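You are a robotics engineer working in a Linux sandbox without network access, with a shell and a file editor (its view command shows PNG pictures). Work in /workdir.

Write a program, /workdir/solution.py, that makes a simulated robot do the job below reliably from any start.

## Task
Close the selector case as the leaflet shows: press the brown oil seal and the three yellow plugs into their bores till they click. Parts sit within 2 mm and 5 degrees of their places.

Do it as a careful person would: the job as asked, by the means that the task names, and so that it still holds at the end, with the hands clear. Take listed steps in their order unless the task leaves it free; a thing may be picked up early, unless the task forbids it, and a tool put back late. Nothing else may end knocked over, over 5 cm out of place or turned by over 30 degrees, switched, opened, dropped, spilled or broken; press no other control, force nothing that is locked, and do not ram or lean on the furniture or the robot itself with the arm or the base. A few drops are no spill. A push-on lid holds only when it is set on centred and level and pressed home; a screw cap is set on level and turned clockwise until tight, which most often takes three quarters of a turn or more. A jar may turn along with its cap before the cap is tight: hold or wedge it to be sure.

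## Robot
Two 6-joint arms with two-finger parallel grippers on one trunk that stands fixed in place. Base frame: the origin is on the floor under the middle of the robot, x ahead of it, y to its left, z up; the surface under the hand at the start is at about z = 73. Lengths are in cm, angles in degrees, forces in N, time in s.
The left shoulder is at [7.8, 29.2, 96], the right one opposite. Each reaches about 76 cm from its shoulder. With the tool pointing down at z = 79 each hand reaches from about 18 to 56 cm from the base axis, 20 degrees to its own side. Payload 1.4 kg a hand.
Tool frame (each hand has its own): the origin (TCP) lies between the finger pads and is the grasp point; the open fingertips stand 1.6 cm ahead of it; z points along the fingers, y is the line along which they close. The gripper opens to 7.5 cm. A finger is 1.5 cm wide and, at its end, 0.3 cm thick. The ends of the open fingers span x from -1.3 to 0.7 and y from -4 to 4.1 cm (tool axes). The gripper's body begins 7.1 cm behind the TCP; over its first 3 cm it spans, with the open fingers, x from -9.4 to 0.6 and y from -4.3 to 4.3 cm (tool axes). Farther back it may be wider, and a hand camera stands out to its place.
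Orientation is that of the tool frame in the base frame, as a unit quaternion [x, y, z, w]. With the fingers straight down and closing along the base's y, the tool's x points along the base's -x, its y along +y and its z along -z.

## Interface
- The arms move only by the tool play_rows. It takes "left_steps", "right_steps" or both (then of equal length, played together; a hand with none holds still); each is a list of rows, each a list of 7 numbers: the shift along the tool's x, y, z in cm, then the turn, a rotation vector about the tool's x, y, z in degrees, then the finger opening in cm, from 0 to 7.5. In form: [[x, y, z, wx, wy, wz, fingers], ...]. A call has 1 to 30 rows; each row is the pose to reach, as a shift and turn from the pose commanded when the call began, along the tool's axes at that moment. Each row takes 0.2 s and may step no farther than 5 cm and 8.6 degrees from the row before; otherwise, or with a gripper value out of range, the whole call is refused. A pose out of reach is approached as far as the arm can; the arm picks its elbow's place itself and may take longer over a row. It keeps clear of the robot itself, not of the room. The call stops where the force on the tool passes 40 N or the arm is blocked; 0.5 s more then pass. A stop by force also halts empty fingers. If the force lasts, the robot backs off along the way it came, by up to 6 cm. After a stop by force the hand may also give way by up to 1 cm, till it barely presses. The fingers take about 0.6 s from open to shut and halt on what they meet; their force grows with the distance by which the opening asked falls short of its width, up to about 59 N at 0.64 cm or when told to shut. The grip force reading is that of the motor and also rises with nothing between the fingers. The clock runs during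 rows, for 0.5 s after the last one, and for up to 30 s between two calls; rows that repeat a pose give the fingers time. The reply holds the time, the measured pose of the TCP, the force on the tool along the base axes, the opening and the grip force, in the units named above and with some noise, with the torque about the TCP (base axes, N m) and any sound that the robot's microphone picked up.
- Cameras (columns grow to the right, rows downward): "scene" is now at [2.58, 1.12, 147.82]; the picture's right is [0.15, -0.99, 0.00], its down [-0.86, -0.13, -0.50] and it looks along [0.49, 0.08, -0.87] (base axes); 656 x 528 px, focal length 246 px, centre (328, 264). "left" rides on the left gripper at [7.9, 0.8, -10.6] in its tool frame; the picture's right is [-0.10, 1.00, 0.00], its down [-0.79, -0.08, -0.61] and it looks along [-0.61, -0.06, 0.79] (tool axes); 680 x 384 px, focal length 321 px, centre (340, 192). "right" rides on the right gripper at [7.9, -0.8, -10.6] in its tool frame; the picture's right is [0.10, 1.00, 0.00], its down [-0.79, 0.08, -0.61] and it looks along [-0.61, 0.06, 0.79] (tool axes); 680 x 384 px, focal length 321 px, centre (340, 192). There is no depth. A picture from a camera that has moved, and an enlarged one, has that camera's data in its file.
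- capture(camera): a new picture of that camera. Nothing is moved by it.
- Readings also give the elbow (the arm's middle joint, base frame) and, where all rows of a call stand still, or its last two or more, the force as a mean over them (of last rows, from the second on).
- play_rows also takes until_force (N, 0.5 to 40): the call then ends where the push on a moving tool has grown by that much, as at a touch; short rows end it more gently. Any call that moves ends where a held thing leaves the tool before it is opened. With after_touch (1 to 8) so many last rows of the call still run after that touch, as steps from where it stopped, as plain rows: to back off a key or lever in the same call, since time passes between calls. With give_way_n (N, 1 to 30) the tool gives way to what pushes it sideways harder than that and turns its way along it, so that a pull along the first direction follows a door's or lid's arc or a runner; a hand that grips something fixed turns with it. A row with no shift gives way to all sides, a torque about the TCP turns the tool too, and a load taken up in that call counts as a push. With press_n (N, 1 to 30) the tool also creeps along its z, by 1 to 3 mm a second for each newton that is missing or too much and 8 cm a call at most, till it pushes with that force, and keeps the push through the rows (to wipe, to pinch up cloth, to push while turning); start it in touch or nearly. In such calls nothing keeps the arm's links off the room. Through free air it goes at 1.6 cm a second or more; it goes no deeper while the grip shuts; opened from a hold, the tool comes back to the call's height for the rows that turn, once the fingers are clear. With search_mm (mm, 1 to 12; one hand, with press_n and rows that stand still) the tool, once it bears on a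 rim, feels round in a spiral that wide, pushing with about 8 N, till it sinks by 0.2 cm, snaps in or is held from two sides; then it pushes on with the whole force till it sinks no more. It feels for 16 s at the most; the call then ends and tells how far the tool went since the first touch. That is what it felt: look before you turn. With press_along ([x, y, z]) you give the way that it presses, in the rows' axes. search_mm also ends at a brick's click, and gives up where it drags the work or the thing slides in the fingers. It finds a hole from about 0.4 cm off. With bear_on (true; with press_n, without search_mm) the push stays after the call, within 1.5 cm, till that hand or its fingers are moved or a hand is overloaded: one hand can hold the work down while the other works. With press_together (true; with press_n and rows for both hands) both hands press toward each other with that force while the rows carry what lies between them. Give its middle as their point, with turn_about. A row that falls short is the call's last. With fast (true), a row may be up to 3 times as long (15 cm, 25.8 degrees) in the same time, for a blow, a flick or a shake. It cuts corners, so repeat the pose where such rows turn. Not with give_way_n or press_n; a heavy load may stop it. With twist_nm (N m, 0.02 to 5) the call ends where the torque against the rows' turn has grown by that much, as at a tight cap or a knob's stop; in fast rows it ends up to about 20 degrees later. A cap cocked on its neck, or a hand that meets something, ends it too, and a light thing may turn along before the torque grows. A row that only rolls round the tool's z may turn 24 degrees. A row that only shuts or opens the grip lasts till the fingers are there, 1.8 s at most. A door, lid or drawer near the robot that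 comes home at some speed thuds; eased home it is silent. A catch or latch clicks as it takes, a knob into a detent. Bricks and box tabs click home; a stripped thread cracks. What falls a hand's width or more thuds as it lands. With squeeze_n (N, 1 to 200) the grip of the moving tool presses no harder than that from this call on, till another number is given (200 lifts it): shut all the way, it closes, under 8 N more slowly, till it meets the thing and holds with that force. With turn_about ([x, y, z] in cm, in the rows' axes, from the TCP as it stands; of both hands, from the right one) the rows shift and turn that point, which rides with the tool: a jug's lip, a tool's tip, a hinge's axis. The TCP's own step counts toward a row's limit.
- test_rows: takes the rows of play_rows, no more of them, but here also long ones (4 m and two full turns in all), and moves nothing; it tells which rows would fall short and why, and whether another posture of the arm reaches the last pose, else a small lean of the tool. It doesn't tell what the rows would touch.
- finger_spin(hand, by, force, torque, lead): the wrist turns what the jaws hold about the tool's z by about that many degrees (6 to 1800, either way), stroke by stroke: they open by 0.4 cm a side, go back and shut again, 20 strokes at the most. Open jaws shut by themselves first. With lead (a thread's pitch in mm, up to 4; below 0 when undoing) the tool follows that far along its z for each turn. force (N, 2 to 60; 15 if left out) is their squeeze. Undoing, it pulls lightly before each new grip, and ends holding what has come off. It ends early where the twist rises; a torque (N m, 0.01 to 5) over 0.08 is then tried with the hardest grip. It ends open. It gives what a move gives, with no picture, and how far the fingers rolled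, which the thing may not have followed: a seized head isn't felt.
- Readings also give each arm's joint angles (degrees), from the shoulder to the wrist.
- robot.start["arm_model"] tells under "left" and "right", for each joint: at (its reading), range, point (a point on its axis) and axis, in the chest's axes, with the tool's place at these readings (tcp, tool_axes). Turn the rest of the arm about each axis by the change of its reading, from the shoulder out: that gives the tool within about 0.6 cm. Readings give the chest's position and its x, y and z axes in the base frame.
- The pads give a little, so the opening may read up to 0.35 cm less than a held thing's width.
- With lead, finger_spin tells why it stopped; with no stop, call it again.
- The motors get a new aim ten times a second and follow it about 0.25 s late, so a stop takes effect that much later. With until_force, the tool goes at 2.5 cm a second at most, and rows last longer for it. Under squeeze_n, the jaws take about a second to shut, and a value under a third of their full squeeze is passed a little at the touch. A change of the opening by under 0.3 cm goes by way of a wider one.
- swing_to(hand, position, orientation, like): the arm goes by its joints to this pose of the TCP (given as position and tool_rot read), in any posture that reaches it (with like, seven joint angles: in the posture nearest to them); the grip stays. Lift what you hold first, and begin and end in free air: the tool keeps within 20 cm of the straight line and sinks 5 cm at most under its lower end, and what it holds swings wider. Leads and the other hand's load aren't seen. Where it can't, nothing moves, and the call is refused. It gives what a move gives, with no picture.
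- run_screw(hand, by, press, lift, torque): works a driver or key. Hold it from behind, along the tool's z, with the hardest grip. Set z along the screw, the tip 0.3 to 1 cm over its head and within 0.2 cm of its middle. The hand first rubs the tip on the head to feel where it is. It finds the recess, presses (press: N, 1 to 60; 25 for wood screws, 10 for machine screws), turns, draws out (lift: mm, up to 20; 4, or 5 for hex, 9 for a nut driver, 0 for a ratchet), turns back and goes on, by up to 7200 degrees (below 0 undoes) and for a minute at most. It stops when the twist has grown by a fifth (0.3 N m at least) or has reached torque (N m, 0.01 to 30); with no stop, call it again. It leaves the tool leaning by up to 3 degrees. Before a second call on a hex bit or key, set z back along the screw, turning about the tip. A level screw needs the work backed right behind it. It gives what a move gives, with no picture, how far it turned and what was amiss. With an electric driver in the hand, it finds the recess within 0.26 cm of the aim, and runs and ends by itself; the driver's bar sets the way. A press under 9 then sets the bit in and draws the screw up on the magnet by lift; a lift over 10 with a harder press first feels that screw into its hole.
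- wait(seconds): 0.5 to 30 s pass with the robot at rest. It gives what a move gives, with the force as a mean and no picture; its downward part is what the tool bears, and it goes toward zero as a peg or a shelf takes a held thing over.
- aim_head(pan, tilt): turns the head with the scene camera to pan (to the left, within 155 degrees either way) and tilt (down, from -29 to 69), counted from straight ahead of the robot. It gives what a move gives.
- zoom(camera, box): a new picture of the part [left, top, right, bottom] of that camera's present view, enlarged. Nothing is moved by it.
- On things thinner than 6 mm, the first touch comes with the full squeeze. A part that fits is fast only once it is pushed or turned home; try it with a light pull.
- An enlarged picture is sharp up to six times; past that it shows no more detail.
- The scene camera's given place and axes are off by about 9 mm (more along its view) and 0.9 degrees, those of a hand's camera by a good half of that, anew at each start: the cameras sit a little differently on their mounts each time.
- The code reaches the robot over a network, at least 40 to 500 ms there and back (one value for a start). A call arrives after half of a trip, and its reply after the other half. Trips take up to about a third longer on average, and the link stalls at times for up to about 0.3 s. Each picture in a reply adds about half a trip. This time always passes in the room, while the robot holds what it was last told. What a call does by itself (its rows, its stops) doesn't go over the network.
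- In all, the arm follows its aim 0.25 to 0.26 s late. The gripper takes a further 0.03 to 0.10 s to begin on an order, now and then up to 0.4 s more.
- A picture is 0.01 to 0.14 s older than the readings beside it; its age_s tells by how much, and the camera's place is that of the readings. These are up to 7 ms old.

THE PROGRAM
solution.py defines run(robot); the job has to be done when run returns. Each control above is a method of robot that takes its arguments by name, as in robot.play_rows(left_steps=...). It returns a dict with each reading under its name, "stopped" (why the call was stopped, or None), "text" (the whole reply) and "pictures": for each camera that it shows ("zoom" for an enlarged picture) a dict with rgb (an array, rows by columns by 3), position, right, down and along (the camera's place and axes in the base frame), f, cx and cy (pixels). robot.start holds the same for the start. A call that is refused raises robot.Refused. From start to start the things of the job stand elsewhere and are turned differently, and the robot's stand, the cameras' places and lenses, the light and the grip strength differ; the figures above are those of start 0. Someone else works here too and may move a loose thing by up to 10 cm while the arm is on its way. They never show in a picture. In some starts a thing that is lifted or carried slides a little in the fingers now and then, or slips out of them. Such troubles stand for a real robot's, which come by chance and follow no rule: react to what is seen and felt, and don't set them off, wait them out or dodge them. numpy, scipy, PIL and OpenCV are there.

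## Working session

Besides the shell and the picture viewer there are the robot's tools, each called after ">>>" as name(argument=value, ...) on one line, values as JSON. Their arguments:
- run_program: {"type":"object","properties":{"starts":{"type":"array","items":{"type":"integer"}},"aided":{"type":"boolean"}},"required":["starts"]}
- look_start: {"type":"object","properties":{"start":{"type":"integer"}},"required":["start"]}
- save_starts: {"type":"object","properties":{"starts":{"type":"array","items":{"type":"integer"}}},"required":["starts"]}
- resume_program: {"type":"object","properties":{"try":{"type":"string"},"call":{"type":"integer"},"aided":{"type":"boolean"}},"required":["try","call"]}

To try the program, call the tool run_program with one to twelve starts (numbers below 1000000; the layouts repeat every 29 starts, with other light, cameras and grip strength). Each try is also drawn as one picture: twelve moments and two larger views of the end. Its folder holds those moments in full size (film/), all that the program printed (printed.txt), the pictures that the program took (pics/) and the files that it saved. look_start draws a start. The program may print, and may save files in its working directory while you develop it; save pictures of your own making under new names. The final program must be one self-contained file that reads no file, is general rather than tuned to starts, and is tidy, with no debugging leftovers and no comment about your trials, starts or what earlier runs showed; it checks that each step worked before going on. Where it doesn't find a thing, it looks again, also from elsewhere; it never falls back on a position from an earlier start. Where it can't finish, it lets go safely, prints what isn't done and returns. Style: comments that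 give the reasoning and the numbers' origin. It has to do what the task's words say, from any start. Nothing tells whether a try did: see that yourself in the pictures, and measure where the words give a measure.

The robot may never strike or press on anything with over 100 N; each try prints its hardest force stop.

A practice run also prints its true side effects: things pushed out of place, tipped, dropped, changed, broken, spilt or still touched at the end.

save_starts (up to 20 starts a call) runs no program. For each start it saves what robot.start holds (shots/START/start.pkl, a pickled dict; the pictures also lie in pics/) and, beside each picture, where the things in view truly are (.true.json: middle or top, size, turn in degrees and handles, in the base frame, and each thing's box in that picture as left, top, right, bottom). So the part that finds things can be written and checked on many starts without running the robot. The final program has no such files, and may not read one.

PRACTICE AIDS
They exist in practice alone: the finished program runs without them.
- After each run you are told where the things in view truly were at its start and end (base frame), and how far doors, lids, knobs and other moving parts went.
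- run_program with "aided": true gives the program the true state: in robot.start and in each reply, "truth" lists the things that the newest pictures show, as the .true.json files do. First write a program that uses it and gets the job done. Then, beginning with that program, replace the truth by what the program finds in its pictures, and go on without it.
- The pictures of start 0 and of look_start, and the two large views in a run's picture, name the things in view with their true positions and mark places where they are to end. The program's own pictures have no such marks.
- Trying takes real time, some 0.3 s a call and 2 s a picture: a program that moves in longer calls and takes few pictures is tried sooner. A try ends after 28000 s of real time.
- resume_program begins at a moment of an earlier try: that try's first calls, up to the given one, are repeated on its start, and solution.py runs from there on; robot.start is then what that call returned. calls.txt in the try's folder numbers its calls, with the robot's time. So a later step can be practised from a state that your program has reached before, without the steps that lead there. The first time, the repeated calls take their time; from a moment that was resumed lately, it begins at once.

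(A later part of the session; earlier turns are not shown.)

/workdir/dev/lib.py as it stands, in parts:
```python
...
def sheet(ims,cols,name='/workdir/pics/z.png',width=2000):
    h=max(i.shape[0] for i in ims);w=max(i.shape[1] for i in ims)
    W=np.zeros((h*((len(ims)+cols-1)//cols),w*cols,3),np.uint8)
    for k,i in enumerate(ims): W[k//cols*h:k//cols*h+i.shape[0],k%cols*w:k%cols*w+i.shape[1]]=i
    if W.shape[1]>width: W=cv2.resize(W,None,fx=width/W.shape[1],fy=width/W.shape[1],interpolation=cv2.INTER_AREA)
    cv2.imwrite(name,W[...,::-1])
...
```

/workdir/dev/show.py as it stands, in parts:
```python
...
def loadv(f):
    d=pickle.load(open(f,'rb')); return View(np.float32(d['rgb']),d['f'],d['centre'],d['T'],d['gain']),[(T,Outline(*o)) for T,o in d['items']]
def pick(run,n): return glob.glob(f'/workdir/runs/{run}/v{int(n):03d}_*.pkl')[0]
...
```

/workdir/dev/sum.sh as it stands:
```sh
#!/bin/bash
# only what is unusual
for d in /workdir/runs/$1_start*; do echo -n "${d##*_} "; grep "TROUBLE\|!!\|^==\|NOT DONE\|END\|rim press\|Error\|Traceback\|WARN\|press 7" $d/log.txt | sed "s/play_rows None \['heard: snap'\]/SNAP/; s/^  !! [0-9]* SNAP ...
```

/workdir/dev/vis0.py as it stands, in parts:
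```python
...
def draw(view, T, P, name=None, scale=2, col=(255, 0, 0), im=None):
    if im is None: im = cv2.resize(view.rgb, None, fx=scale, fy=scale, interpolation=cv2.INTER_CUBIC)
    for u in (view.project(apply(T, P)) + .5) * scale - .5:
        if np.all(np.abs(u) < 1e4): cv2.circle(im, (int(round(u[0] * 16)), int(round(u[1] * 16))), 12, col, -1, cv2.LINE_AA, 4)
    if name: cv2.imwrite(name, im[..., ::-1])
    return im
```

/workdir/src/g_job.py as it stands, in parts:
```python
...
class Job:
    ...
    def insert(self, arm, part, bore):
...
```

```bash
cd /workdir; sed -n 330,440p src/g_job.py; cat dev/dbg.py; cat dev/ed.py
```

```text
            truth(self) #DBG
            if self.link.snaps or self.see_held_at(arm, part, bore)[1] > 0.17:
                self.fitted[bore] = part
                return self.release(arm, part)
            arm.press(2, 1.6)
            arm.rise_to(arm.T[2, 3] + 3)
        raise Trouble(f"the {part.name} did not go into its bore")

    def is_home(self, arm, part, bore):
        self.hold_over(arm, self.bore(bore), 5, 3)
        self.see_case(arm)
        try:
            W = self.see_part(arm, part, self.seat(part, bore), 0.8)
        except Trouble:
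            if self.link.snaps <= self.link.pops:
                del self.fitted[bore]  # it is to be looked for again
            raise
        _, depth, tilt = self.offset(W, part, bore)
        truth(self) #DBG
        return self.link.snaps > self.link.pops and depth > part.depth - 0.25 and tilt < 5

    def press_rim(self, arm, part, bore, force):
        """Push on two opposite spots of the rim with the fingertips."""
        top, options = self.seat(part, bore)[:3, 3], []
        for lean in range(10, 45, 5):
            held = inv(grasp_pose(top, 0, 0, lean)) @ upright(top)
            cost, heading = self.heading_for(arm, part, held, top, self.seated())
            options.append((cost + abs(lean - 20) / 5, heading, held))
        _, heading, held = min(options, key=lambda option: option[0])
        if heading is None:
            raise Trouble(f"the {part.name} is out of reach")
        arm.grip(part.radius + part.rim[0] - 0.35)
        arm.move(arm.drawn_in(holding(held, top + 4 * UP, heading)))
        for tries in range(8):
            arm.settle_at(holding(held, top + UP, heading))
            self.see_case(arm)
            miss = rot([0, 0, -heading]) @ ((arm.T @ held)[:3, 3] - top)
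            note("  rim err", miss) #DBG
            if abs(miss[0]) < 0.2 and abs(miss[1]) < 0.08 + 0.01 * tries:
                break
        note(" rim press", force) #DBG
        arm.press(force)
        keep("rim", arm.look((inv(arm.T @ arm.mount) @ upright(top))[:3, 3], 3)); note("F", arm.reading("ft_force")) #DBG
        arm.press(2, 1.6)
        arm.opening = 2 * part.radius + 0.8
        arm.rise_to(arm.T[2, 3] + 2.5)

    def press_home(self, part, bore):
        for force in (16, 22, 28):
            if self.is_home(self.arm, part, bore):
                return
            # After a pop it is not known which part has come loose, so each is pressed till one clicks.
            for name in reversed(self.fitted):
                if name == bore or self.link.pops and self.link.snaps <= self.link.pops:
                    self.press_rim(self.arm, self.fitted[name], name, force)
        if not self.is_home(self.arm, part, bore):
            raise Trouble(f"the {part.name} did not click")

    def clear_away(self, part):
        for arm in self.arms:
            if not arm.parked:
                arm.rise_to(self.case[2, 3] + 6.5)
                if arm.holds(part):
                    self.put_down(arm, part)
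                    arm.rise_to(self.case[2, 3] + 6.5)
                self.park(arm)

    def fit(self, part, bore):
        """One step of the leaflet; tells whether it is done. Each attempt begins with empty hands and a new look."""
        tried = []
        for _ in range(7):
            try:
                self.clear_away(part)
                if bore not in self.fitted:
                    grasp = self.approach(part, bore, tried)
                    self.pick(grasp)
                    if not grasp.direct:
                        continue
                    self.insert(self.arm, part, bore)
                self.press_home(part, bore)
                return True
            except Trouble as trouble:
                print("TROUBLE", trouble)
                truth(self, 0) #DBG
        return False


def run(robot):
    job, todo = Job(robot), list(STEPS)
    part = SEAL
    try:
        for arm in job.arms:
            job.park(arm)
        job.find_work()
        for part, bore in STEPS:
            note("==", part.name, bore, "t=%.0f" % job.link.now["time"]) #DBG
            if not job.fit(part, bore):
                break
            todo.remove((part, bore))
        job.clear_away(part)
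    except Trouble as trouble:
        print("TROUBLE", trouble)
    for part, bore in todo:
        print("NOT DONE", part.name, bore)
    note("END", list(job.fitted), "t=%.0f" % job.link.now["time"]) #DBG

import pickle
np.set_printoptions(linewidth=200, suppress=True, precision=2)
_N = [0]
_print = print
def note(*a):
    with open("log.txt", "a") as f: _print(*a, file=f)
def print(*a):
    note(*a); _print(*a)
def keep(tag, view, *items):
    _N[0] += 1
    pickle.dump(dict(rgb=np.uint8(view.rgb), f=view.f, centre=view.centre, T=view.T, gain=view.gain, items=[(T, tuple(o)) for T, o in items]), open(f"v{_N[0]:03d}_{tag}.pkl", "wb"))
    return _N[0]
def truth(job, z=76):
    for t in job.link.now.get("truth", []):
        if ("plug" in t["name"] or "seal" in t["name"]) and t["centre"][2] > z: note("    truth", t["name"], t["centre"], t["tilt"], t["foot_top_z"])
_call = Link.call
def _logged(self, control, **kw):
    r = _call(self, control, **kw); self.n = getattr(self, "n", 0) + 1
    extra = [l for l in r["text"].splitlines() if not l.startswith(("left", "right", "chest", "head pan", "time", "stops so far", "truth")) and l.strip()] if control not in ("zoom", "capture") else []
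    if r.get("stopped") or extra: note("  !!", self.n, control, r.get("stopped"), extra)
    return r
Link.call = _logged
def sub(f,a,b):
    f='/workdir/src/'+f if not f.startswith('/') else f
    s=open(f).read(); assert s.count(a)==1,(f,a,s.count(a)); open(f,'w').write(s.replace(a,b))
def between(f,a,b,new):
    f='/workdir/src/'+f if not f.startswith('/') else f
    s=open(f).read(); assert s.count(a)==1,(f,a,s.count(a)); i=s.index(a); j=s.index(b,i) if b else len(s); open(f,'w').write(s[:i]+new+s[j:])
```

```bash
cd /workdir; cat src/b_vis.py src/c_models.py src/d_find.py
```

```text
class View:
    """One picture and its camera; `gain` is that camera's colour cast."""

    def __init__(self, rgb, f, centre, T, gain):
        self.rgb, self.f, self.centre, self.T, self.gain = rgb, f, np.asarray(centre, float), T, gain
        self.size = np.array(rgb.shape[1::-1])
        self.layers = {}

    @classmethod
    def of(cls, picture, gain=None):
        rgb = np.asarray(picture["rgb"], np.float32)
        if gain is None:  # table and walls are grey, so the median colour is the cast
            some = rgb[::4, ::4].reshape(-1, 3) + 1
            gain = np.median(some / some.mean(1, keepdims=True), 0)
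        axes = nearest_rotation(np.array([picture[k] for k in ("right", "down", "along")]).T)
        # The given centre counts from the picture's corner, arrays from the first pixel's middle.
        centre = picture["cx"] - 0.5, picture["cy"] - 0.5
        return cls(rgb, float(picture["f"]), centre, pose(axes, picture["position"]), gain)

    def layer(self, name):
        if name not in self.layers:
            weights = np.float32(LAYERS[name] / self.gain)
            self.layers[name] = cv2.GaussianBlur(self.rgb @ weights, (0, 0), 0.8)
        return self.layers[name]

    def project(self, points):
        return self.centre + self.f * points[..., :2] / np.maximum(points[..., 2:], 0.1)

    def rays(self, pixels):
        xy = (np.asarray(pixels, float) - self.centre) / self.f
        return np.concatenate([xy, np.ones_like(xy[..., :1])], -1)

    def inside(self, pixels, border=2):
        return np.all((pixels >= border) & (pixels < self.size - 1 - border), -1)

    def squared_to(self, plane, half, px_per_cm):
        """The picture as taken from the same spot straight down on the frame `plane`."""
        T = pose(plane[:3, :3] @ np.diag([1.0, -1.0, -1.0]), self.T[:3, 3])
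        middle = apply(inv(T), plane[:3, 3])
        n = int(2 * half * px_per_cm)
        f, centre = px_per_cm * middle[2], n / 2 - px_per_cm * middle[:2]
        flat = View(np.empty((n, n, 3)), f, centre, T, self.gain)
        rays = flat.rays(np.dstack(np.meshgrid(np.arange(n), np.arange(n))))
        source = np.float32(self.project(100 * rays @ T[:3, :3].T @ self.T[:3, :3]))
        flat.rgb = cv2.remap(self.rgb, source, None, cv2.INTER_LINEAR)
        return flat


LAYERS = {"grey": np.array([1, 1, 1]) / 3, "yellow": np.array([0.5, 0.5, -1]), "brown": np.array([2, -1, -1])}

# Points on a thing's edges, the edge's direction there, and the layer that shows the edge.
# Seen along the direction, that layer is higher on the left than on the right.
Outline = namedtuple("Outline", "points tangents layer")
Fit = namedtuple("Fit", "T share error")


def arc(x, y, z, r, count, start=0, span=360, layer="grey", way=1):
    """An arc whose inside is the higher side; with way -1, the lower."""
    a = np.radians(start + (np.arange(count) + 0.5) / count * span)
    points = np.c_[x + r * np.cos(a), y + r * np.sin(a), np.zeros(count) + z]
    return Outline(points, way * np.c_[-np.sin(a), np.cos(a), np.zeros(count)], np.full(count, layer, "U6"))


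def stretch(a, b, count, layer="grey"):
    a, b = np.array(a, float), np.array(b, float)
    points = a + ((np.arange(count) + 0.5) / count)[:, None] * (b - a)
    return Outline(points, np.tile(unit(b - a), (count, 1)), np.full(count, layer, "U6"))


def joined(pieces):
    return Outline(*(np.concatenate(column) for column in zip(*pieces)))


def only(outline, keep):
    return Outline(*(column[keep] for column in outline))


def drawn(view, T, outline):
    """Where the outline's points fall in the picture, and the way its layer should rise there."""
    pixels = view.project(apply(T, outline.points))
    step = view.project(apply(T, outline.points + 0.01 * outline.tangents)) - pixels
    return pixels, unit(np.c_[step[:, 1], -step[:, 0]] + 1e-12)


def silhouettes(view, solids):
    """A mask of the convex solids (corner points, camera frame), three pixels wider all round."""
    mask = np.zeros(view.size[::-1], np.uint8)
    for corners in solids:
        hull = cv2.convexHull(np.int32(np.clip(view.project(corners), -9999, 9999)))
        cv2.fillConvexPoly(mask, hull, 1)
        cv2.polylines(mask, [hull], True, 1, 6)
    return mask > 0


def covered(view, T, outline, solids):
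    column, row = np.int32(np.clip(drawn(view, T, outline)[0], 0, view.size - 1)).T
    return silhouettes(view, solids)[row, column]


def painted_over(view, solids):
    """The view with these solids (base frame) in the table's grey."""
    rgb = view.rgb.copy()
    rgb[silhouettes(view, [apply(inv(view.T), corners) for corners in solids])] = np.median(rgb) * view.gain
    return View(rgb, view.f, view.centre, view.T, view.gain)


def find_edges(view, outline, pixels, normals, reach):
    """For each point the best rise within `reach` pixels along its normal: offset and height."""
    s = np.arange(-reach - 1, reach + 1.01, 0.5)
    profile = np.zeros((len(pixels), len(s)))
    for name in set(outline.layer):
        k = outline.layer == name
        for side in (-1.5, 0, 1.5):  # three lines side by side average out the grain
            at = pixels[k] + side * normals[k, ::-1] * [-1, 1]
            at = at[:, None] + s[:, None] * normals[k, None]
            profile[k] += map_coordinates(view.layer(name), [at[..., 1], at[..., 0]], order=1, mode="nearest") / 3
    rise = (profile[:, 3:] + profile[:, 2:-1] - profile[:, 1:-2] - profile[:, :-3]) / 2
    s = (s[2:-3] + s[3:-2]) / 2
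    before, here, after = rise[:, :-2], rise[:, 1:-1], rise[:, 2:]
    peak = (here >= before) & (here >= after) & (here > 0)
    merit = np.sqrt(np.where(peak, here, 0)) * np.exp(-(s / reach) ** 2)
    k = np.arange(len(pixels)), merit.argmax(1)
    curve = np.minimum(before[k] - 2 * here[k] + after[k], -1e-6)
    offset = s[k[1]] + np.clip(0.25 * (before[k] - after[k]) / curve, -0.5, 0.5)
    return offset, np.where(peak[k] & view.inside(pixels), here[k], 0)


def solve_pose(view, T, points, targets, normals, scale, prior, sigma):
    """Robust Gauss-Newton for the pose that puts each point on its edge.

    `sigma` tells how far (cm, degrees) it may plausibly be from the pose `prior`."""
    stiffness = (scale / np.repeat(sigma, 3)) ** 2
    for _ in range(6):
        X = apply(T, points)
        miss = np.sum((view.project(X) - targets) * normals, 1)
        slope = view.f * np.c_[normals, -np.sum(normals * X[:, :2], 1) / X[:, 2]] / X[:, 2:]
        J = np.c_[slope, np.radians(np.cross(X - T[:3, 3], slope))]
        weight = 1 / (1 + (miss / scale) ** 2)
        off = np.r_[T[:3, 3] - prior[:3, 3], rotvec(T[:3, :3] @ prior[:3, :3].T)]
        step = -np.linalg.solve(J.T * weight @ J + np.diag(stiffness), J.T @ (weight * miss) + stiffness * off)
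        T = pose(rot(step[3:]) @ T[:3, :3], T[:3, 3] + step[:3])
    return T, miss


def refine(view, T, outline, sigma, reaches=(8, 5, 3, 2, 2)):
    """Pull the outline onto the picture's edges; `share` is how much of it lies on one."""
    prior = T
    for reach in reaches:
        pixels, normals = drawn(view, T, outline)
        offset, height = find_edges(view, outline, pixels, normals, reach)
        ok = height > 1.5  # grey levels a pixel; the grain stays below that
        if ok.sum() < 20:
            return Fit(T, 0.0, 9.0)
        targets = pixels + offset[:, None] * normals
        T, miss = solve_pose(view, T, outline.points[ok], targets[ok], normals[ok], max(0.4, reach / 5), prior, sigma)
    in_view = max(view.inside(pixels).sum(), 0.6 * len(pixels))
    return Fit(T, np.sum(np.abs(miss) < 0.8) / in_view, np.median(np.abs(miss)))


def search(view, guesses, outline, reach, sigma, keep=3):
    """Slide the outline, drawn at each guessed pose, by up to `reach` pixels; refine the best matches."""
    # Shrunk till the thing is some 70 pixels wide, the match forgives a few percent in shape.
    shrink = max(1.0, np.ptp(drawn(view, guesses[0], outline)[0], axis=0).max() / 70)
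    names = sorted(set(outline.layer))
    fields = []
    for name in names:
        small = cv2.resize(view.layer(name), None, fx=1 / shrink, fy=1 / shrink, interpolation=cv2.INTER_AREA)
        slope = np.dstack([cv2.Sobel(small, cv2.CV_32F, *d, scale=1 / 8) for d in ((1, 0), (0, 1))])
        fields.append(cv2.GaussianBlur(slope / (np.linalg.norm(slope, axis=2, keepdims=True) + 4), (0, 0), 0.7))
    field, r = np.dstack(fields), int(reach / shrink) + 1
    matches = []
    for T in guesses:
        pixels, normals = drawn(view, T, outline)
        near = view.inside(pixels, -reach)
        if near.sum() < 20:
            continue
        cells = np.round((pixels[near] + 0.5) / shrink - 0.5).astype(int)
        low, size = cells.min(0), np.ptp(cells, axis=0) + 1
        stamp = np.zeros((size[1], size[0], field.shape[2]), np.float32)
        column = 2 * np.searchsorted(names, outline.layer[near])
        for k in (0, 1):
            np.add.at(stamp, (cells[:, 1] - low[1], cells[:, 0] - low[0], column + k), normals[near, k])
        window = cv2.warpAffine(field, np.float32([[1, 0, r - low[0]], [0, 1, r - low[1]]]), tuple(size + 2 * r))
        _, score, _, at = cv2.minMaxLoc(cv2.matchTemplate(window, stamp, cv2.TM_CCORR))
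        matches.append((score, T, pixels + (np.array(at) - r) * shrink, normals))
    fits = [Fit(guesses[0], 0.0, 9.0)]
    for _, T, targets, normals in sorted(matches, key=lambda m: -m[0])[:keep]:
        middle = view.project(T[:3, 3]) + np.mean(targets - drawn(view, T, outline)[0], 0)
        T = pose(T[:3, :3], view.rays(middle) * T[2, 3])
        T, _ = solve_pose(view, T, outline.points, targets, normals, 3 * shrink, T, (10, sigma[1]))
        fits.append(refine(view, T, outline, sigma, (round(2 * shrink + 2), round(shrink + 2), 3, 2, 2)))
    return max(fits, key=lambda fit: fit.share)


def variants(T, scales, rolls=(0,)):
    """The pose nearer and farther, and rolled about the line of sight."""
    return [pose(rot(unit(T[:3, 3]) * roll) @ T[:3, :3], T[:3, 3] * scale) for scale in scales for roll in rolls]


TABLE_Z = 73.0
CASE_HEIGHT = 7.5
BORES = {"seal": (-5.093, 0.102, 2.031), "wide": (0.922, -1.899, 1.326),
         "far": (3.53, 2.106, 0.924), "near": (5.335, -2.105, 0.924)}


def case_outline():
    pieces = [arc(x, y, 0, r, int(50 * r), way=-1) for x, y, r in BORES.values()]
    for x, y, start in ((-8.092, 3.722, 30), (8.146, 3.704, -60), (-8.112, -3.495, 140), (8.145, -3.913, -130)):
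        pieces += [arc(x, y, 0, 0.328, 20, way=-1), arc(x, y, 0, 0.893, 25, start, 190)]  # the lugs
    for x0, x1, y0, y1 in ((-1.885, 0.129, 0.498, 3.314), (0.524, 1.833, 0.495, 3.312),
                           (5.227, 6.845, 0.085, 3.305), (-2.293, -1.083, -3.809, -1.698)):
        c = 0.36  # the pockets' round corners are left out
        pieces += [stretch((x1 - c, y0, 0), (x0 + c, y0, 0), 8), stretch((x1, y1 - c, 0), (x1, y0 + c, 0), 16),
                   stretch((x0 + c, y1, 0), (x1 - c, y1, 0), 8), stretch((x0, y0 + c, 0), (x0, y1 - c, 0), 16)]
    pieces += [stretch((-3.3, -4.507, 0), (6.1, -4.507, 0), 50), stretch((6.1, 4.309, 0), (-3.3, 4.309, 0), 50),
               stretch((7.74, -2.5, 0), (7.74, 2.4, 0), 30), arc(-5.072, 0.1, 0, 4.218, 30, 150, 60)]
    return joined(pieces)


CASE = case_outline()

Part = namedtuple("Part", "name layer radius height head chamfer rim depth grip")
SEAL = Part("oil seal", "brown", 2.0, 1.2, 1.08, 0.055, (1.621, 1.852), 0.6, 0.55)
WIDE = Part("wide plug", "yellow", 1.7, 1.7, 1.01, 0.09, (1.477,), 0.7, 0.68)
NARROW = Part("narrow plug", "yellow", 1.25, 1.7, 1.01, 0.08, (1.027,), 0.7, 0.68)


def facing(T):
    """The same round thing (camera frame), with its x turned toward the camera."""
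    y = unit(np.cross(T[:3, 3], T[:3, 2]))
    return pose(np.c_[np.cross(y, T[:3, 2]), y, T[:3, 2]], T[:3, 3])


def part_solid(part, T):
    return apply(T, np.concatenate([arc(0, 0, z, part.radius, 16).points for z in (0, -part.head)]))


def part_outline(part, T, sunk=0):
    """A part's edges as they show at the pose T, which faces the camera; `sunk` cm of it are in a bore."""
    eye, R, head = inv(T)[:3, 3], part.radius, min(part.head, part.height - sunk)
    ring = arc(0, 0, 0, 1, 96, layer=part.layer)
    # The silhouette is, all round, the corner of the profile that stands out the most.
    profile = np.array([(R - part.chamfer, 0), (R, -part.chamfer), (R, -head)])
    r, z = profile[np.argmax((profile[:, 0] - ring.points[:, :1] * eye[0]) / (eye[2] - profile[:, 1]), 1)].T
    pieces = [ring._replace(points=np.c_[ring.points[:, :2] * r[:, None], z])]
    if eye[0] > 2 * R:
        x = R * R / eye[0]
        y = math.sqrt(R * R - x * x)
        top, bottom = -0.2, 0.1 - head
        pieces += [stretch((x, y, bottom), (x, y, top), 14, part.layer), stretch((x, -y, top), (x, -y, bottom), 14, part.layer)]
    pieces.append(arc(0, 0, 0, part.rim[0], 72, way=-1))  # inside the rim or the band it is darker
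    if part.layer == "brown":
        pieces += [arc(0, 0, 0, part.rim[1], 72), arc(0, 0, 0, part.rim[0], 48, layer="brown")]
    return joined(pieces)


PAD = [(0.65, 0, 1.6), (-0.454, 0, 1.6), (-1.726, 0, 0.143), (-3.344, 0, -3.0)]
BACK = [(0.65, 0.314, 1.4), (0.65, 0.779, -1.041), (0.65, 2.065, -4.0)]


def finger_outline(opening):
    """The edges of both dark fingers in the tool frame."""
    one = joined([stretch(PAD[0], PAD[1], 10), stretch(PAD[1], PAD[2], 14), stretch(PAD[2], PAD[3], 24),
                  stretch(BACK[1], BACK[0], 20), stretch(BACK[2], BACK[1], 24),
                  stretch((0.65, 0.22, 1.54), (0.65, 0.04, 1.54), 6)])
    points = one.points + [0, opening / 2, 0]
    return joined([Outline(points * [1, s, 1], -one.tangents * [s, 1, s], one.layer) for s in (1, -1)])


def finger_solids(opening, T):
    return [apply(T, (np.array(PAD + BACK) + [0, opening / 2, 0]) * [1, s, 1]) for s in (1, -1)]


LEAFLET_LEAN = 29


def leaflet_outline():
    """Lower and side edges of the leaflet, which leans back; x along its foot, y behind it."""
    up = rot([-LEAFLET_LEAN, 0, 0]) @ [0, 0, 22]
    left, right = np.array([-21.0, 0, 0]), np.array([21.0, 0, 0])
    return joined([stretch(left + up, left, 40), stretch(left, right, 100), stretch(right, right + up, 40)])


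LEAFLET = leaflet_outline()


def find_case(view, heading):
    """The case anywhere on the table around `heading`, turned any way (camera frame)."""
    middle = rot([0, 0, heading]) @ [52, 0, TABLE_Z + CASE_HEIGHT]
    flat = view.squared_to(pose(np.eye(3), middle), 42, 4)
    guesses = [inv(flat.T) @ pose(rot([0, 0, yaw]), middle) for yaw in range(0, 360, 6)]
    rough = search(flat, guesses, CASE, 140, (1, 1))
    return refine(view, inv(view.T) @ flat.T @ rough.T, CASE, (3, 2), (3, 2, 2))


def find_leaflet(view, case):
    """The middle of the leaflet's lower edge (base frame), looked for behind the case."""
    plane = case @ pose(np.eye(3), [0, 18, -CASE_HEIGHT])
    flat = view.squared_to(plane, 45, 3)
    guesses = [inv(flat.T) @ plane @ pose(rot([0, 0, yaw]), [x, 0, 0]) for yaw in range(-24, 25, 3) for x in (-12, 0, 12)]
    fit = search(flat, guesses, LEAFLET, 50, (2, 1), keep=6)
    return fit._replace(T=flat.T @ fit.T)


def fit_part(view, part, T, reach, tilt=3, sunk=0, neighbours=()):
    """A part within `reach` pixels of the pose T (camera frame), whose axis is known to about `tilt` degrees."""
    def outline(T):  # against a neighbour of its own colour, a part has no silhouette
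        edges = part_outline(part, T, sunk)
        return only(edges, (edges.layer == "grey") | ~covered(view, T, edges, neighbours))

    T = facing(T)
    stayed = refine(view, T, outline(T), (0.5, tilt), (4, 3, 2))
    moved = search(view, variants(T, (0.82, 0.88, 0.94, 1, 1.07, 1.14, 1.22)), part_outline(part, T, sunk), reach, (3, tilt))
    fits = [refine(view, T, outline(T), (1, tilt), (3, 2, 2)) for T in (facing(stayed.T), facing(moved.T))]
    return max(fits, key=lambda fit: fit.share)


def coloured_spots(view, case):
    """Yellow and brown spots of a part's size, as (layer, place on the table)."""
    plane = shifted(case, [0, 0, 1.2 - CASE_HEIGHT])
    flat = view.squared_to(plane, 42, 5)
    grey = flat.layer("grey") + 10
    yellow, brown = flat.layer("yellow") / grey, flat.layer("brown") / grey
    # Bare table stays under 0.1 in `brown`, the seal is at 0.3 and more, the plugs at 0.7.
    mask = cv2.morphologyEx(np.uint8(brown > 0.2), cv2.MORPH_CLOSE, np.ones((3, 3)))
    count, labels, stats, middles = cv2.connectedComponentsWithStats(mask)
    spots = []
    for k in range(1, count):
        if 1 < stats[k, cv2.CC_STAT_AREA] / 25 < 40:
            layer = "yellow" if yellow[labels == k].sum() > 0.55 * brown[labels == k].sum() else "brown"
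            spots.append((layer, apply(flat.T, flat.rays(middles[k]) * (flat.T[2, 3] - plane[2, 3]))))
    return spots
```

```bash
cd /workdir; dev/sum.sh 026; cat dev/t17.py dev/show.py dev/lib.py; ls runs | tail -30
```

```text
start15 =seal WARN part 11 0.00 WARN part 12 0.05 TROUBLE the left camera does not show the oil seal where it should be p r16 S =wide TROUBLE a pose is out of reach TROUBLE a pose is out of reach WARN part 87 0.35 p S =far p S =near p S END t=418 
start29 =seal p r16 S =wide p S =far p S =near p S END t=340 
start30 =seal p r16 S =wide TROUBLE a pose is out of reach p S =far p S =near p S END t=462 
start32 =seal p S   !! 54 play_rows None ['heard: pop'] r16 S =wide p S =far p S =near p S END t=346 
start33 =seal p r16 S =wide p S =far p S =near p S END t=324 
start34 =seal p r16 S =wide p S =far p S =near WARN part 80 0.26 WARN part 81 0.32 TROUBLE the right camera does not show the narrow plug where it should be p S END t=303 
start35 =seal p WARN part 27 0.42 r16 S =wide p S =far p S =near p S END t=296 
start36 =seal p r16 S =wide p S =far p S =near p S END t=275 
start37 =seal p   !! 43 play_rows stopped in row 9 (left hand): the force on the tool passed its limit at 40 N (the readings are from after the stop); the commanded pose is now the measured one ['stopped in row 9 (le TROUBLE the left arm was stopped: stopped in row 9 (left hand): the force on the tool passed its limit at 40 N (the readings are from after the stop); the commanded pose is now the measured one p r16 S =wide p S =far WARN part 80 0.18 WARN part 81 0.42 TROUBLE the right camera does not show the narrow plug where it should be p S =near p S END t=337 
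start38 =seal p r16 S =wide p S =far WARN part 57 0.11 WARN part 58 0.14 TROUBLE the right camera does not show the narrow plug where it should be p S =near p S END t=284 
start39 =seal p r16 S =wide p S =far p S =near p S END t=293 
start42 =seal p WARN part 21 0.38 r16 S =wide p S =far WARN part 54 0.00 WARN part 55 0.00 TROUBLE the left camera does not show the narrow plug where it should be p S =near TROUBLE the fingers did not come to rest around the narrow plug TROUBLE the fingers did not come to rest around the narrow plug TROUBLE a pose is out of reach WARN part 106 0.00 WARN part 107 0.00 TROUBLE the left camera does not show the narrow plug where it should be TROUBLE the fingers did not come to rest around the narrow plug TROUBLE a pose is out of reach NOT DONE narrow plug near END t=449 
from t14 import *
for _f in ['/workdir/src/g_job.py']: exec(compile(open(_f).read(),_f,'exec'))
note=print
class R:
    class Refused(Exception): pass
for s in map(int,sys.argv[1:]):
    C,L,tr=layout(s); r=R(); r.start=pickle.load(open(f'../shots/{s}/start.pkl','rb'))
    job=Job(r); job.case=C; job.room=Room(C,L)
    job.loose=[(p,upright([c[0],c[1],73+p.height])) for c,p in tr.items()]
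    for part,bore in STEPS:
        t=time.time(); print(s,bore,end=': ')
        gs=[job.plan(part,W,bore,[]) for k,W in job.loose if k is part]
        g=min(filter(None,gs),key=lambda g:g.cost,default=None)
        if not g: print('NONE'); continue
        if time.time()-t>2: print('    time %.1f'%(time.time()-t))
        job.loose=[x for x in job.loose if x[1] is not g.W]; job.fitted[bore]=part
from lib import *
def loadv(f):
    d=pickle.load(open(f,'rb')); return View(np.float32(d['rgb']),d['f'],d['centre'],d['T'],d['gain']),[(T,Outline(*o)) for T,o in d['items']]
def pick(run,n): return glob.glob(f'/workdir/runs/{run}/v{int(n):03d}_*.pkl')[0]
if __name__=='__main__':
    run=sys.argv[1]; ims=[]
    for n in sys.argv[2:]:
        raw=n.endswith('r'); f=pick(run,n.rstrip('r')); v,it=loadv(f)
        im=draw(v,[] if raw else it); cv2.putText(im,n,(5,20),0,0.7,(0,255,0),2); ims.append(im)
    sheet(ims,3 if len(ims)>4 else 2)
import pickle,glob,json,time,sys,os
for _f in sorted(glob.glob('/workdir/src/[a-f]_*.py')): exec(compile(open(_f).read(),_f,'exec'))
np.set_printoptions(linewidth=200,suppress=True,precision=2)
def load(f,gain=None):
    p,st=pickle.load(open(f,'rb')); return View.of(p,gain),st
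def draw(view,items,name=None,scale=1):
    im=cv2.resize(np.uint8(np.clip(view.rgb,0,255)),None,fx=scale,fy=scale,interpolation=cv2.INTER_CUBIC)
    for k,(T,o) in enumerate(items):
        for u in (view.project(apply(T,o.points))+.5)*scale-.5:
            if np.all(np.abs(u)<1e4): cv2.circle(im,(int(round(u[0]*16)),int(round(u[1]*16))),10,[(255,0,0),(0,255,255),(0,255,0),(255,0,255),(0,0,255)][k%5],-1,cv2.LINE_AA,4)
    if name: cv2.imwrite(name,im[...,::-1])
    return im
def sheet(ims,cols,name='/workdir/pics/z.png',width=2000):
    h=max(i.shape[0] for i in ims);w=max(i.shape[1] for i in ims)
    W=np.zeros((h*((len(ims)+cols-1)//cols),w*cols,3),np.uint8)
    for k,i in enumerate(ims): W[k//cols*h:k//cols*h+i.shape[0],k%cols*w:k%cols*w+i.shape[1]]=i
    if W.shape[1]>width: W=cv2.resize(W,None,fx=width/W.shape[1],fy=width/W.shape[1],interpolation=cv2.INTER_AREA)
    cv2.imwrite(name,W[...,::-1])
def survey_dir(s): return f'/workdir/runs/00{8 if s<10 else 9}_start{s}/'
018_start6
018_start7
019_start2
020_start2
021_start2
022_start0
023_start3
024_start3
025_start1
025_start13
025_start14
025_start15
025_start16
025_start17
025_start18
025_start19
025_start2
025_start3
026_start15
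026_start29
026_start30
026_start32
026_start33
026_start34
026_start35
026_start36
026_start37
026_start38
026_start39
026_start42
```

```bash
cd /workdir; grep -n "" runs/026_start42/log.txt | sed -n '/== narrow plug near/,$p' | cut -c1-220; ls runs/026_start42 | head -30
```

```text
137:== narrow plug near t=224
138:scene 80 narrow plug 0.93 0.12 [22.23 26.22 74.8 ] in case [ -2.42 -19.66  -5.8 ]
139:plan left h -83 lean 26 aside 0.0 direct cost 2.5 gap 2.2 elbow 162
140:  part 81 0.94 0.13 [22.38 26.05 74.91] [-0.96  1.96] in tool [ 0.32 -0.28 14.46] [-22.53  -1.08 -52.67]
141:  part 82 0.97 0.13 [21.85 26.23 74.75] [-0.38  2.13] in tool [ 1.74 -0.37  3.11] [-25.75   0.24 -51.18]
142:  grasp err [0.36 0.35 2.54] F [-0.1  1.4  4.2] elbow 160
143:  part 83 0.98 0.15 [21.9  26.27 74.78] [-0.46  2.17] in tool [ 1.59 -0.43  2.92] [-26.7    1.18 -50.68]
144:  grasp err [0.26 0.35 2.3 ] F [-0.8  0.7  5. ] elbow 161
145:  part 84 0.97 0.12 [21.87 26.27 74.74] [-0.48  2.05] in tool [ 1.47 -0.64  2.59] [-27.24   1.39 -50.39]
146:  grasp err [0.29 0.56 1.96] F [0.2 2.5 4.1] elbow 161
147:  part 85 0.97 0.13 [21.87 26.28 74.77] [-0.46  2.04] in tool [ 1.54 -0.57  2.69] [-27.1    1.35 -50.47]
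148:  grasp err [0.31 0.49 2.09] F [0.2 2.3 3.7] elbow 161
149:  part 86 0.98 0.13 [21.9  26.3  74.78] [-0.52  2.07] in tool [ 1.52 -0.54  2.86] [-27.08   1.27 -50.48]
150:  grasp err [0.2  0.46 2.22] F [-0.4  3.   3.9] elbow 161
151:  part 87 0.98 0.12 [21.89 26.29 74.75] [-0.54  2.06] in tool [ 1.54 -0.56  2.93] [-27.03   1.48 -50.5 ]
152:  grasp err [0.2  0.47 2.29] F [0.4 2.9 4.6] elbow 161
153:  part 88 0.99 0.12 [21.9  26.26 74.76] [-0.55  2.1 ] in tool [ 1.47 -0.62  2.87] [-26.78   1.35 -50.63]
154:  grasp err [0.18 0.53 2.21] F [-0.8  2.5  3.9] elbow 161
155:TROUBLE the fingers did not come to rest around the narrow plug
156:    truth oil seal [33.6, 42.4, 80.5] 0 [79.9, 81.1]
157:    truth wide bore plug [36.4, 36.7, 80.7] 0 [79.8, 81.5]
158:    truth narrow bore plug [21.6, 26.6, 73.8] 0 [73.0, 74.7]
159:    truth narrow bore plug [41.1, 37.7, 80.6] 0 [79.8, 81.5]
160:scene 90 narrow plug 0.93 0.11 [22.23 26.22 74.81] in case [ -2.42 -19.66  -5.8 ]
161:plan left h -68 lean 18 aside 0.0 direct cost 2.8 gap 2.0 elbow 163
162:  part 91 0.93 0.12 [22.25 25.93 74.83] [-1.13  1.72] in tool [-1.18 -0.45 14.86] [-14.75  -1.09 -55.35]
163:  part 92 0.97 0.14 [21.73 26.28 74.67] [-0.34  1.67] in tool [ 1.53 -0.47  2.54] [-18.69   1.14 -54.15]
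164:  grasp err [0.64 0.41 1.88] F [-0.8  0.9  4.7] elbow 163
165:  part 93 0.96 0.13 [21.68 26.18 74.7 ] [-0.23  1.87] in tool [ 1.84 -0.43  3.31] [-20.5    0.22 -53.5 ]
166:  grasp err [0.53 0.42 2.73] F [0.1 2.6 3.9] elbow 162
167:  part 94 0.97 0.13 [21.82 26.24 74.73] [-0.49  1.83] in tool [ 2.01 -0.56  3.61] [-20.6    0.59 -53.46]
168:  grasp err [0.55 0.52 3.08] F [-0.2  2.2  3.8] elbow 162
169:  part 95 0.96 0.14 [21.66 26.15 74.73] [-0.2  1.9] in tool [ 1.91 -0.1   4.02] [-20.99  -0.59 -53.31]
170:  grasp err [0.27 0.17 3.4 ] F [0.3 2.1 3.5] elbow 162
171:  part 96 0.96 0.11 [21.6  26.14 74.73] [-0.1   1.93] in tool [ 2.17 -0.12  4.34] [-21.2   -0.22 -53.23]
172:  grasp err [0.36 0.16 3.81] F [0.3 1.6 3.6] elbow 161
173:  part 97 0.95 0.12 [21.72 26.13 74.73] [-0.35  1.89] in tool [ 2.34 -0.12  4.7 ] [-21.52  -0.26 -53.1 ]
174:  grasp err [0.33 0.16 4.2 ] F [0.2 2.4 3. ] elbow 161
175:  part 98 0.96 0.12 [21.75 26.16 74.75] [-0.39  1.81] in tool [ 2.54 -0.35  4.97] [-22.13   0.56 -52.84]
176:  grasp err [0.35 0.3  4.54] F [0.  2.5 3.8] elbow 161
177:TROUBLE the fingers did not come to rest around the narrow plug
178:    truth oil seal [33.6, 42.4, 80.5] 0 [79.9, 81.1]
179:    truth wide bore plug [36.4, 36.7, 80.7] 0 [79.8, 81.5]
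180:    truth narrow bore plug [21.6, 26.6, 73.8] 0 [73.0, 74.7]
181:    truth narrow bore plug [41.1, 37.7, 80.6] 0 [79.8, 81.5]
182:scene 100 narrow plug 0.94 0.11 [22.24 26.22 74.78] in case [ -2.42 -19.66  -5.8 ]
183:plan left h 82 lean 26 aside 0.0 direct cost 3.3 gap 2.1 elbow 158
184:TROUBLE a pose is out of reach
185:    truth oil seal [33.6, 42.4, 80.5] 0 [79.9, 81.1]
186:    truth wide bore plug [36.4, 36.7, 80.7] 0 [79.8, 81.5]
187:    truth narrow bore plug [21.6, 26.6, 73.8] 0 [73.0, 74.7]
188:    truth narrow bore plug [41.1, 37.7, 80.6] 0 [79.8, 81.5]
189:scene 102 narrow plug 0.94 0.12 [22.24 26.23 74.75] in case [ -2.42 -19.66  -5.8 ]
190:plan left h -88 lean 26 aside 0.0 direct cost 3.7 gap 2.4 elbow 160
191:  part 103 0.94 0.12 [22.3  26.05 74.9 ] [-0.79  2.15] in tool [ 0.28 -0.22 14.44] [-22.25  -1.37 -52.78]
192:  part 104 0.97 0.15 [21.79 26.26 74.8 ] [-0.27  2.3 ] in tool [ 1.57 -0.02  3.2 ] [-25.52   1.67 -51.27]
193:  grasp err [ 0.17 -0.1   2.53] F [-0.4  2.1  3.5] elbow 161
194:  part 105 0.97 0.11 [21.67 26.19 74.8 ] [-0.08  2.41] in tool [ 2.   -0.03  3.18] [-27.35   1.48 -50.33]
195:  grasp err [ 0.42 -0.08  2.73] F [-0.5  2.4  4.4] elbow 160
196:  part 106 0.00 9.00 [21.67 26.19 74.8 ] [-0.08  2.41] in tool [ 10.54 -13.53   9.83] [-40.36  12.94 -38.55]
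197:WARN part 106 0.00
198:  part 107 0.00 9.00 [21.67 26.19 74.8 ] [-0.08  2.41] in tool [ 10.54 -13.53   9.83] [-40.36  12.94 -38.55]
199:WARN part 107 0.00
200:TROUBLE the left camera does not show the narrow plug where it should be
201:    truth oil seal [33.6, 42.4, 80.5] 0 [79.9, 81.1]
202:    truth wide bore plug [36.4, 36.7, 80.7] 0 [79.8, 81.5]
203:    truth narrow bore plug [21.6, 26.6, 73.8] 0 [73.0, 74.7]
204:    truth narrow bore plug [41.1, 37.7, 80.6] 0 [79.8, 81.5]
205:scene 109 narrow plug 0.93 0.12 [22.24 26.23 74.75] in case [ -2.42 -19.66  -5.8 ]
206:plan left h -68 lean 18 aside 0.0 direct cost 3.8 gap 2.0 elbow 163
207:  part 110 0.96 0.09 [22.25 25.93 74.83] [-0.91  1.85] in tool [-1.19 -0.51 14.81] [-14.69  -0.85 -55.37]
208:  part 111 0.96 0.13 [21.86 26.21 74.73] [-0.46  1.87] in tool [ 1.83 -0.26  3.95] [-19.     0.87 -54.05]
209:  grasp err [0.37 0.21 3.3 ] F [ 5.7  1.  -1.9] elbow 162
210:  part 112 0.95 0.10 [21.8  26.21 74.72] [-0.42  1.98] in tool [2.24 0.25 4.33] [-20.09  -0.9  -53.65]
211:  grasp err [ 0.51 -0.18  3.82] F [ 5.1  1.2 -1.5] elbow 161
212:  part 113 0.97 0.11 [21.92 26.28 74.75] [-0.66  1.62] in tool [ 2.03 -0.5   4.88] [-19.7    0.44 -53.8 ]
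213:  grasp err [0.17 0.46 4.26] F [ 3.9 -0.1 -1.5] elbow 160
214:  part 114 0.96 0.12 [21.94 26.23 74.75] [-0.72  1.74] in tool [ 2.02 -0.82  5.55] [-19.39   0.98 -53.91]
215:  grasp err [-0.07  0.72  4.87] F [ 3.6  0.4 -2.1] elbow 160
216:  part 115 0.95 0.10 [21.96 26.18 74.75] [-0.58  1.65] in tool [ 2.15 -1.13  6.37] [-19.36   1.35 -53.91]
217:  grasp err [-0.24  0.98  5.7 ] F [ 4.7  1.5 -0.6] elbow 158
218:  part 116 0.95 0.09 [21.96 26.22 74.75] [-0.65  1.66] in tool [ 2.48 -1.36  7.1 ] [-18.99   1.28 -54.04]
219:  grasp err [-0.15  1.19  6.51] F [ 4.4  0.4 -1.8] elbow 157
220:  part 117 0.94 0.09 [21.97 26.08 74.72] [-0.65  1.6 ] in tool [ 3.15 -2.09  8.15] [-18.76   1.58 -54.11]
221:  grasp err [0.12 1.85 7.75] F [ 5.1  1.8 -1. ] elbow 154
222:TROUBLE the fingers did not come to rest around the narrow plug
223:    truth oil seal [33.6, 42.4, 80.5] 0 [79.9, 81.1]
224:    truth wide bore plug [36.4, 36.7, 80.7] 0 [79.8, 81.5]
225:    truth narrow bore plug [21.6, 26.6, 73.8] 0 [73.0, 74.7]
226:    truth narrow bore plug [41.1, 37.7, 80.6] 0 [79.8, 81.5]
227:scene 119 narrow plug 0.94 0.12 [22.24 26.23 74.77] in case [ -2.42 -19.66  -5.8 ]
228:plan left h 82 lean 26 aside 0.0 direct cost 4.3 gap 2.1 elbow 158
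229:TROUBLE a pose is out of reach
230:    truth oil seal [33.6, 42.4, 80.5] 0 [79.9, 81.1]
231:    truth wide bore plug [36.4, 36.7, 80.7] 0 [79.8, 81.5]
232:    truth narrow bore plug [21.6, 26.6, 73.8] 0 [73.0, 74.7]
233:    truth narrow bore plug [41.1, 37.7, 80.6] 0 [79.8, 81.5]
234:scene 121 narrow plug 0.94 0.12 [22.24 26.23 74.77] in case [ -2.42 -19.66  -5.8 ]
235:plan right h 84 lean 30 aside 0.0  cost 4.5 gap 2.1 elbow 56
236:  fingers 0.91
237:  case 122 0.96 0.14 shift [-0.89  1.64  0.57] twist [ 0.64 -4.24  0.12] elbow 43
238:  case 123 0.95 0.16 shift [-0.88  1.63  0.54] twist [ 0.66 -4.31  0.07] elbow 43
239:  part 124 0.94 0.18 [22.02 26.51 74.74] [ 1.06 -1.14] in tool [-0.99  0.97 12.87] [-25.15  -1.32 -51.46]
240:  part 125 0.93 0.10 [22.1  26.58 74.62] [ 0.8 -0.7] in tool [ 0.63 -0.29  2.42] [-28.52   0.71 -49.69]
241:  grasp err [-0.27  0.24  1.39] F [-0.3 -2.4  3.3] elbow 53
242:  part 126 0.92 0.13 [22.13 26.59 74.57] [ 0.73 -0.69] in tool [ 0.64 -0.05  1.31] [-29.24   0.08 -49.27]
243:  grasp err [0.29 0.04 0.43] F [1.1 1.9 3.8] elbow 52
244:  part 127 0.93 0.13 [22.14 26.6  74.58] [ 0.77 -0.77] in tool [ 0.36 -0.02  1.22] [-28.92   0.03 -49.46]
245:  grasp err [0.11 0.01 0.21] F [1.7 1.5 3.5] elbow 53
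246:  part 128 0.92 0.14 [22.15 26.59 74.6 ] [ 0.69 -0.75] in tool [ 0.25 -0.01  1.16] [-28.81   0.06 -49.53]
247:  grasp err [0.05 0.01 0.1 ] F [1.4 1.6 3.9] elbow 53
248:  width 2.35 50.5
249:  part 129 0.80 0.13 [22.13 26.61 74.61] [ 0.74 -0.75] in tool [ 0.22 -0.    1.09] [-28.89  -0.04 -49.48]
250:  part 130 0.84 0.14 [21.93 25.48 86.82] [1.35 0.93] in tool [ 0.22 -0.    1.09] [-28.95  -0.01 -49.45]
251:NOT DONE narrow plug near
252:END ['seal', 'wide', 'far'] t=449
calls.txt
film
film.png
log.txt
pics
printed.txt
solution.py
v001_scene.pkl
v002_scene.pkl
v003_scene.pkl
v004_scene.pkl
v005_scene.pkl
v006_scene.pkl
v007_scene.pkl
v008_case.pkl
v009_case.pkl
v010_part.pkl
v011_part.pkl
v012_part.pkl
v013_part.pkl
v014_part.pkl
v015_part.pkl
v016_case.pkl
v017_part.pkl
v018_case.pkl
v019_part.pkl
v020_case.pkl
v021_part.pkl
v022_part.pkl
v023_case.pkl
```

```bash
cd /workdir/dev; python show.py 026_start34 79 80 81 80r; sed -n '/== narrow plug near/,$p' ../runs/026_start34/log.txt | cut -c1-200 | head -40
```

```text
== narrow plug near t=201
scene 74 narrow plug 0.86 0.17 [ 44.84 -46.49  73.87] in case [ 2.71 10.76 -5.8 ]
plan right h -23 lean 6 aside 1.9 direct cost 6.1 gap 1.7 elbow 88
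  part 75 0.96 0.14 [ 44.25 -46.24  74.34] [-0.18  0.31] in tool [-3.89 -0.42 15.05] [ -4.01   0.33 -57.15]
  part 76 1.00 0.11 [ 44.2  -46.18  74.34] [-0.01  0.4 ] in tool [0.49 1.98 2.64] [ -6.54   0.2  -56.92]
  grasp err [ 0.17 -0.08  1.72] F [-0.6 -0.1  2.8] elbow 89
  part 77 0.98 0.15 [ 44.19 -46.2   74.31] [0.07 0.47] in tool [0.37 1.96 1.1 ] [ -6.45  -0.08 -56.93]
  grasp err [ 0.23 -0.06  0.18] F [ 0.2 -1.6  3.1] elbow 89
  part 78 0.93 0.16 [ 44.18 -46.18  74.33] [-0.    0.37] in tool [0.17 1.85 1.08] [ -5.97  -0.08 -56.98]
  grasp err [0.05 0.05 0.14] F [ 0.  -0.7  3.4] elbow 89
  part 79 0.92 0.15 [ 44.17 -46.18  74.34] [0.02 0.41] in tool [0.1  1.9  0.88] [ -6.04   0.15 -56.98]
  grasp err [-0.01  0.   -0.07] F [-0.2 -0.1  3.4] elbow 89
  width 2.37 50.7
  part 80 0.26 0.68 [ 43.75 -47.99  73.89] [-7.28 -3.36] in tool [-0.34  0.03  1.12] [ -0.47  -6.4  -56.94]
WARN part 80 0.26
  part 81 0.32 0.48 [ 44.83 -48.45  72.38] [2.63 0.17] in tool [-1.35  0.03  2.74] [ -8.26   0.68 -56.69]
WARN part 81 0.32
TROUBLE the right camera does not show the narrow plug where it should be
    truth oil seal [42.4, -33.6, 80.5] 0 [79.9, 81.1]
    truth wide bore plug [36.7, -36.4, 80.7] 0 [79.8, 81.5]
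    truth narrow bore plug [43.6, -48.3, 73.8] 0 [73.0, 74.7]
    truth narrow bore plug [37.7, -41.1, 80.6] 0 [79.8, 81.5]
scene 83 narrow plug 0.94 0.14 [43.39 -7.86 74.53] in case [-23.59 -16.91  -5.8 ]
plan right h 31 lean 26 aside 0.0 direct cost 0.4 gap 10.6 elbow 114
  part 84 0.91 0.16 [43.01 -6.8  74.82] [ 0.   -1.36] in tool [ 0.25  0.79 14.5 ] [-24.14  -0.59 -51.96]
  part 85 0.93 0.11 [42.83 -6.68 74.79] [ 0.29 -1.24] in tool [0.85 0.21 2.27] [-25.27  -0.12 -51.42]
  grasp err [ 0.05 -0.24  1.37] F [ 0.6 -0.8  3.6] elbow 114
  part 86 0.94 0.13 [42.86 -6.67 74.75] [ 0.23 -1.3 ] in tool [ 0.01 -0.03  1.07] [-24.9   -0.02 -51.6 ]
  grasp err [-0.16  0.04 -0.08] F [-0.5 -0.8  3. ] elbow 114
  width 2.35 51.6
  part 87 0.67 0.10 [42.8  -6.64 74.75] [ 0.37 -1.19] in tool [-0.01  0.    1.01] [-25.    -0.02 -51.56]
  part 88 0.71 0.24 [43.11 -6.72 87.92] [ 0.75 -1.24] in tool [-0.03  0.    1.05] [-24.91  -0.21 -51.6 ]
  part 89 0.72 0.18 [ 33.19 -38.63  88.37] [ 1.73 -0.69] in tool [-0.03  0.01  1.05] [-25.02  -0.17 -51.54]
  case 90 0.98 0.15 shift [-0.23  1.04 -0.29] twist [-0.14  3.16 -1.83] elbow 142
  part 91 0.68 0.16 [ 33.21 -38.83  83.49] [0.55 0.  ] in tool [-0.02  0.    1.04] [-24.97  -0.02 -51.57]
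  offset [-0.18 -0.03  1.29] tilt 0.5 clicks 1 F [0.0, 0.2, -0.1] [-0.8, -1.7, 3.0]
  case 92 0.97 0.13 shift [-0.22  1.08 -0.26] twist [-0.09  3.09 -1.83] elbow 143
  part 93 0.72 0.19 [ 33.34 -38.76  82.52] [ 0.49 -0.04] in tool [-0.02  0.    1.04] [-24.98  -0.06 -51.56]
  offset [-0.06  0.04  0.32] tilt 0.5 clicks 0 F [-0.7, 0.4, -0.6] [-0.4, -0.8, 5.4]
 press 7
```

View /workdir/pics/z.png

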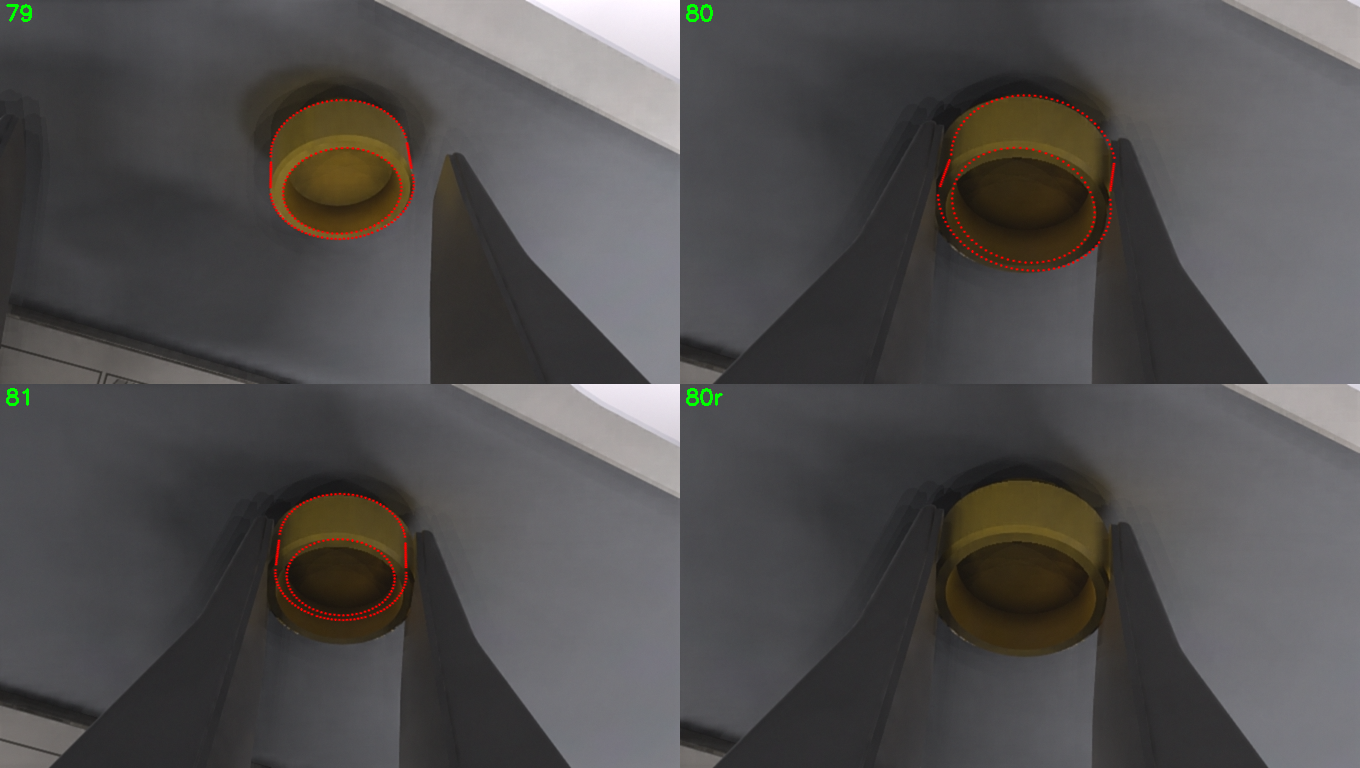

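```bash
cd /workdir/dev; cat > /tmp/s.py <<'E'
import sys; sys.path.insert(0,'/workdir/dev')
from show import *
ims=[]
for run,n in [('026_start37',80),('026_start37',81),('026_start38',57),('026_start35',27),('026_start42',21),('026_start15',87)]:
    v,it=loadv(pick(run,n)); im=draw(v,it); cv2.putText(im,f'{run} {n}',(5,20),0,0.7,(0,255,0),2); ims.append(im)
sheet(ims,3)
E
python /tmp/s.py; grep -h "  part " ../runs/02[56]_start*/log.txt | awk '{print int($3*10)}' | sort -n | uniq -c
```

```text
     10 0
      5 1
      1 2
      3 3
      2 4
      9 5
    129 6
    387 7
    245 8
    315 9
      4 10
```

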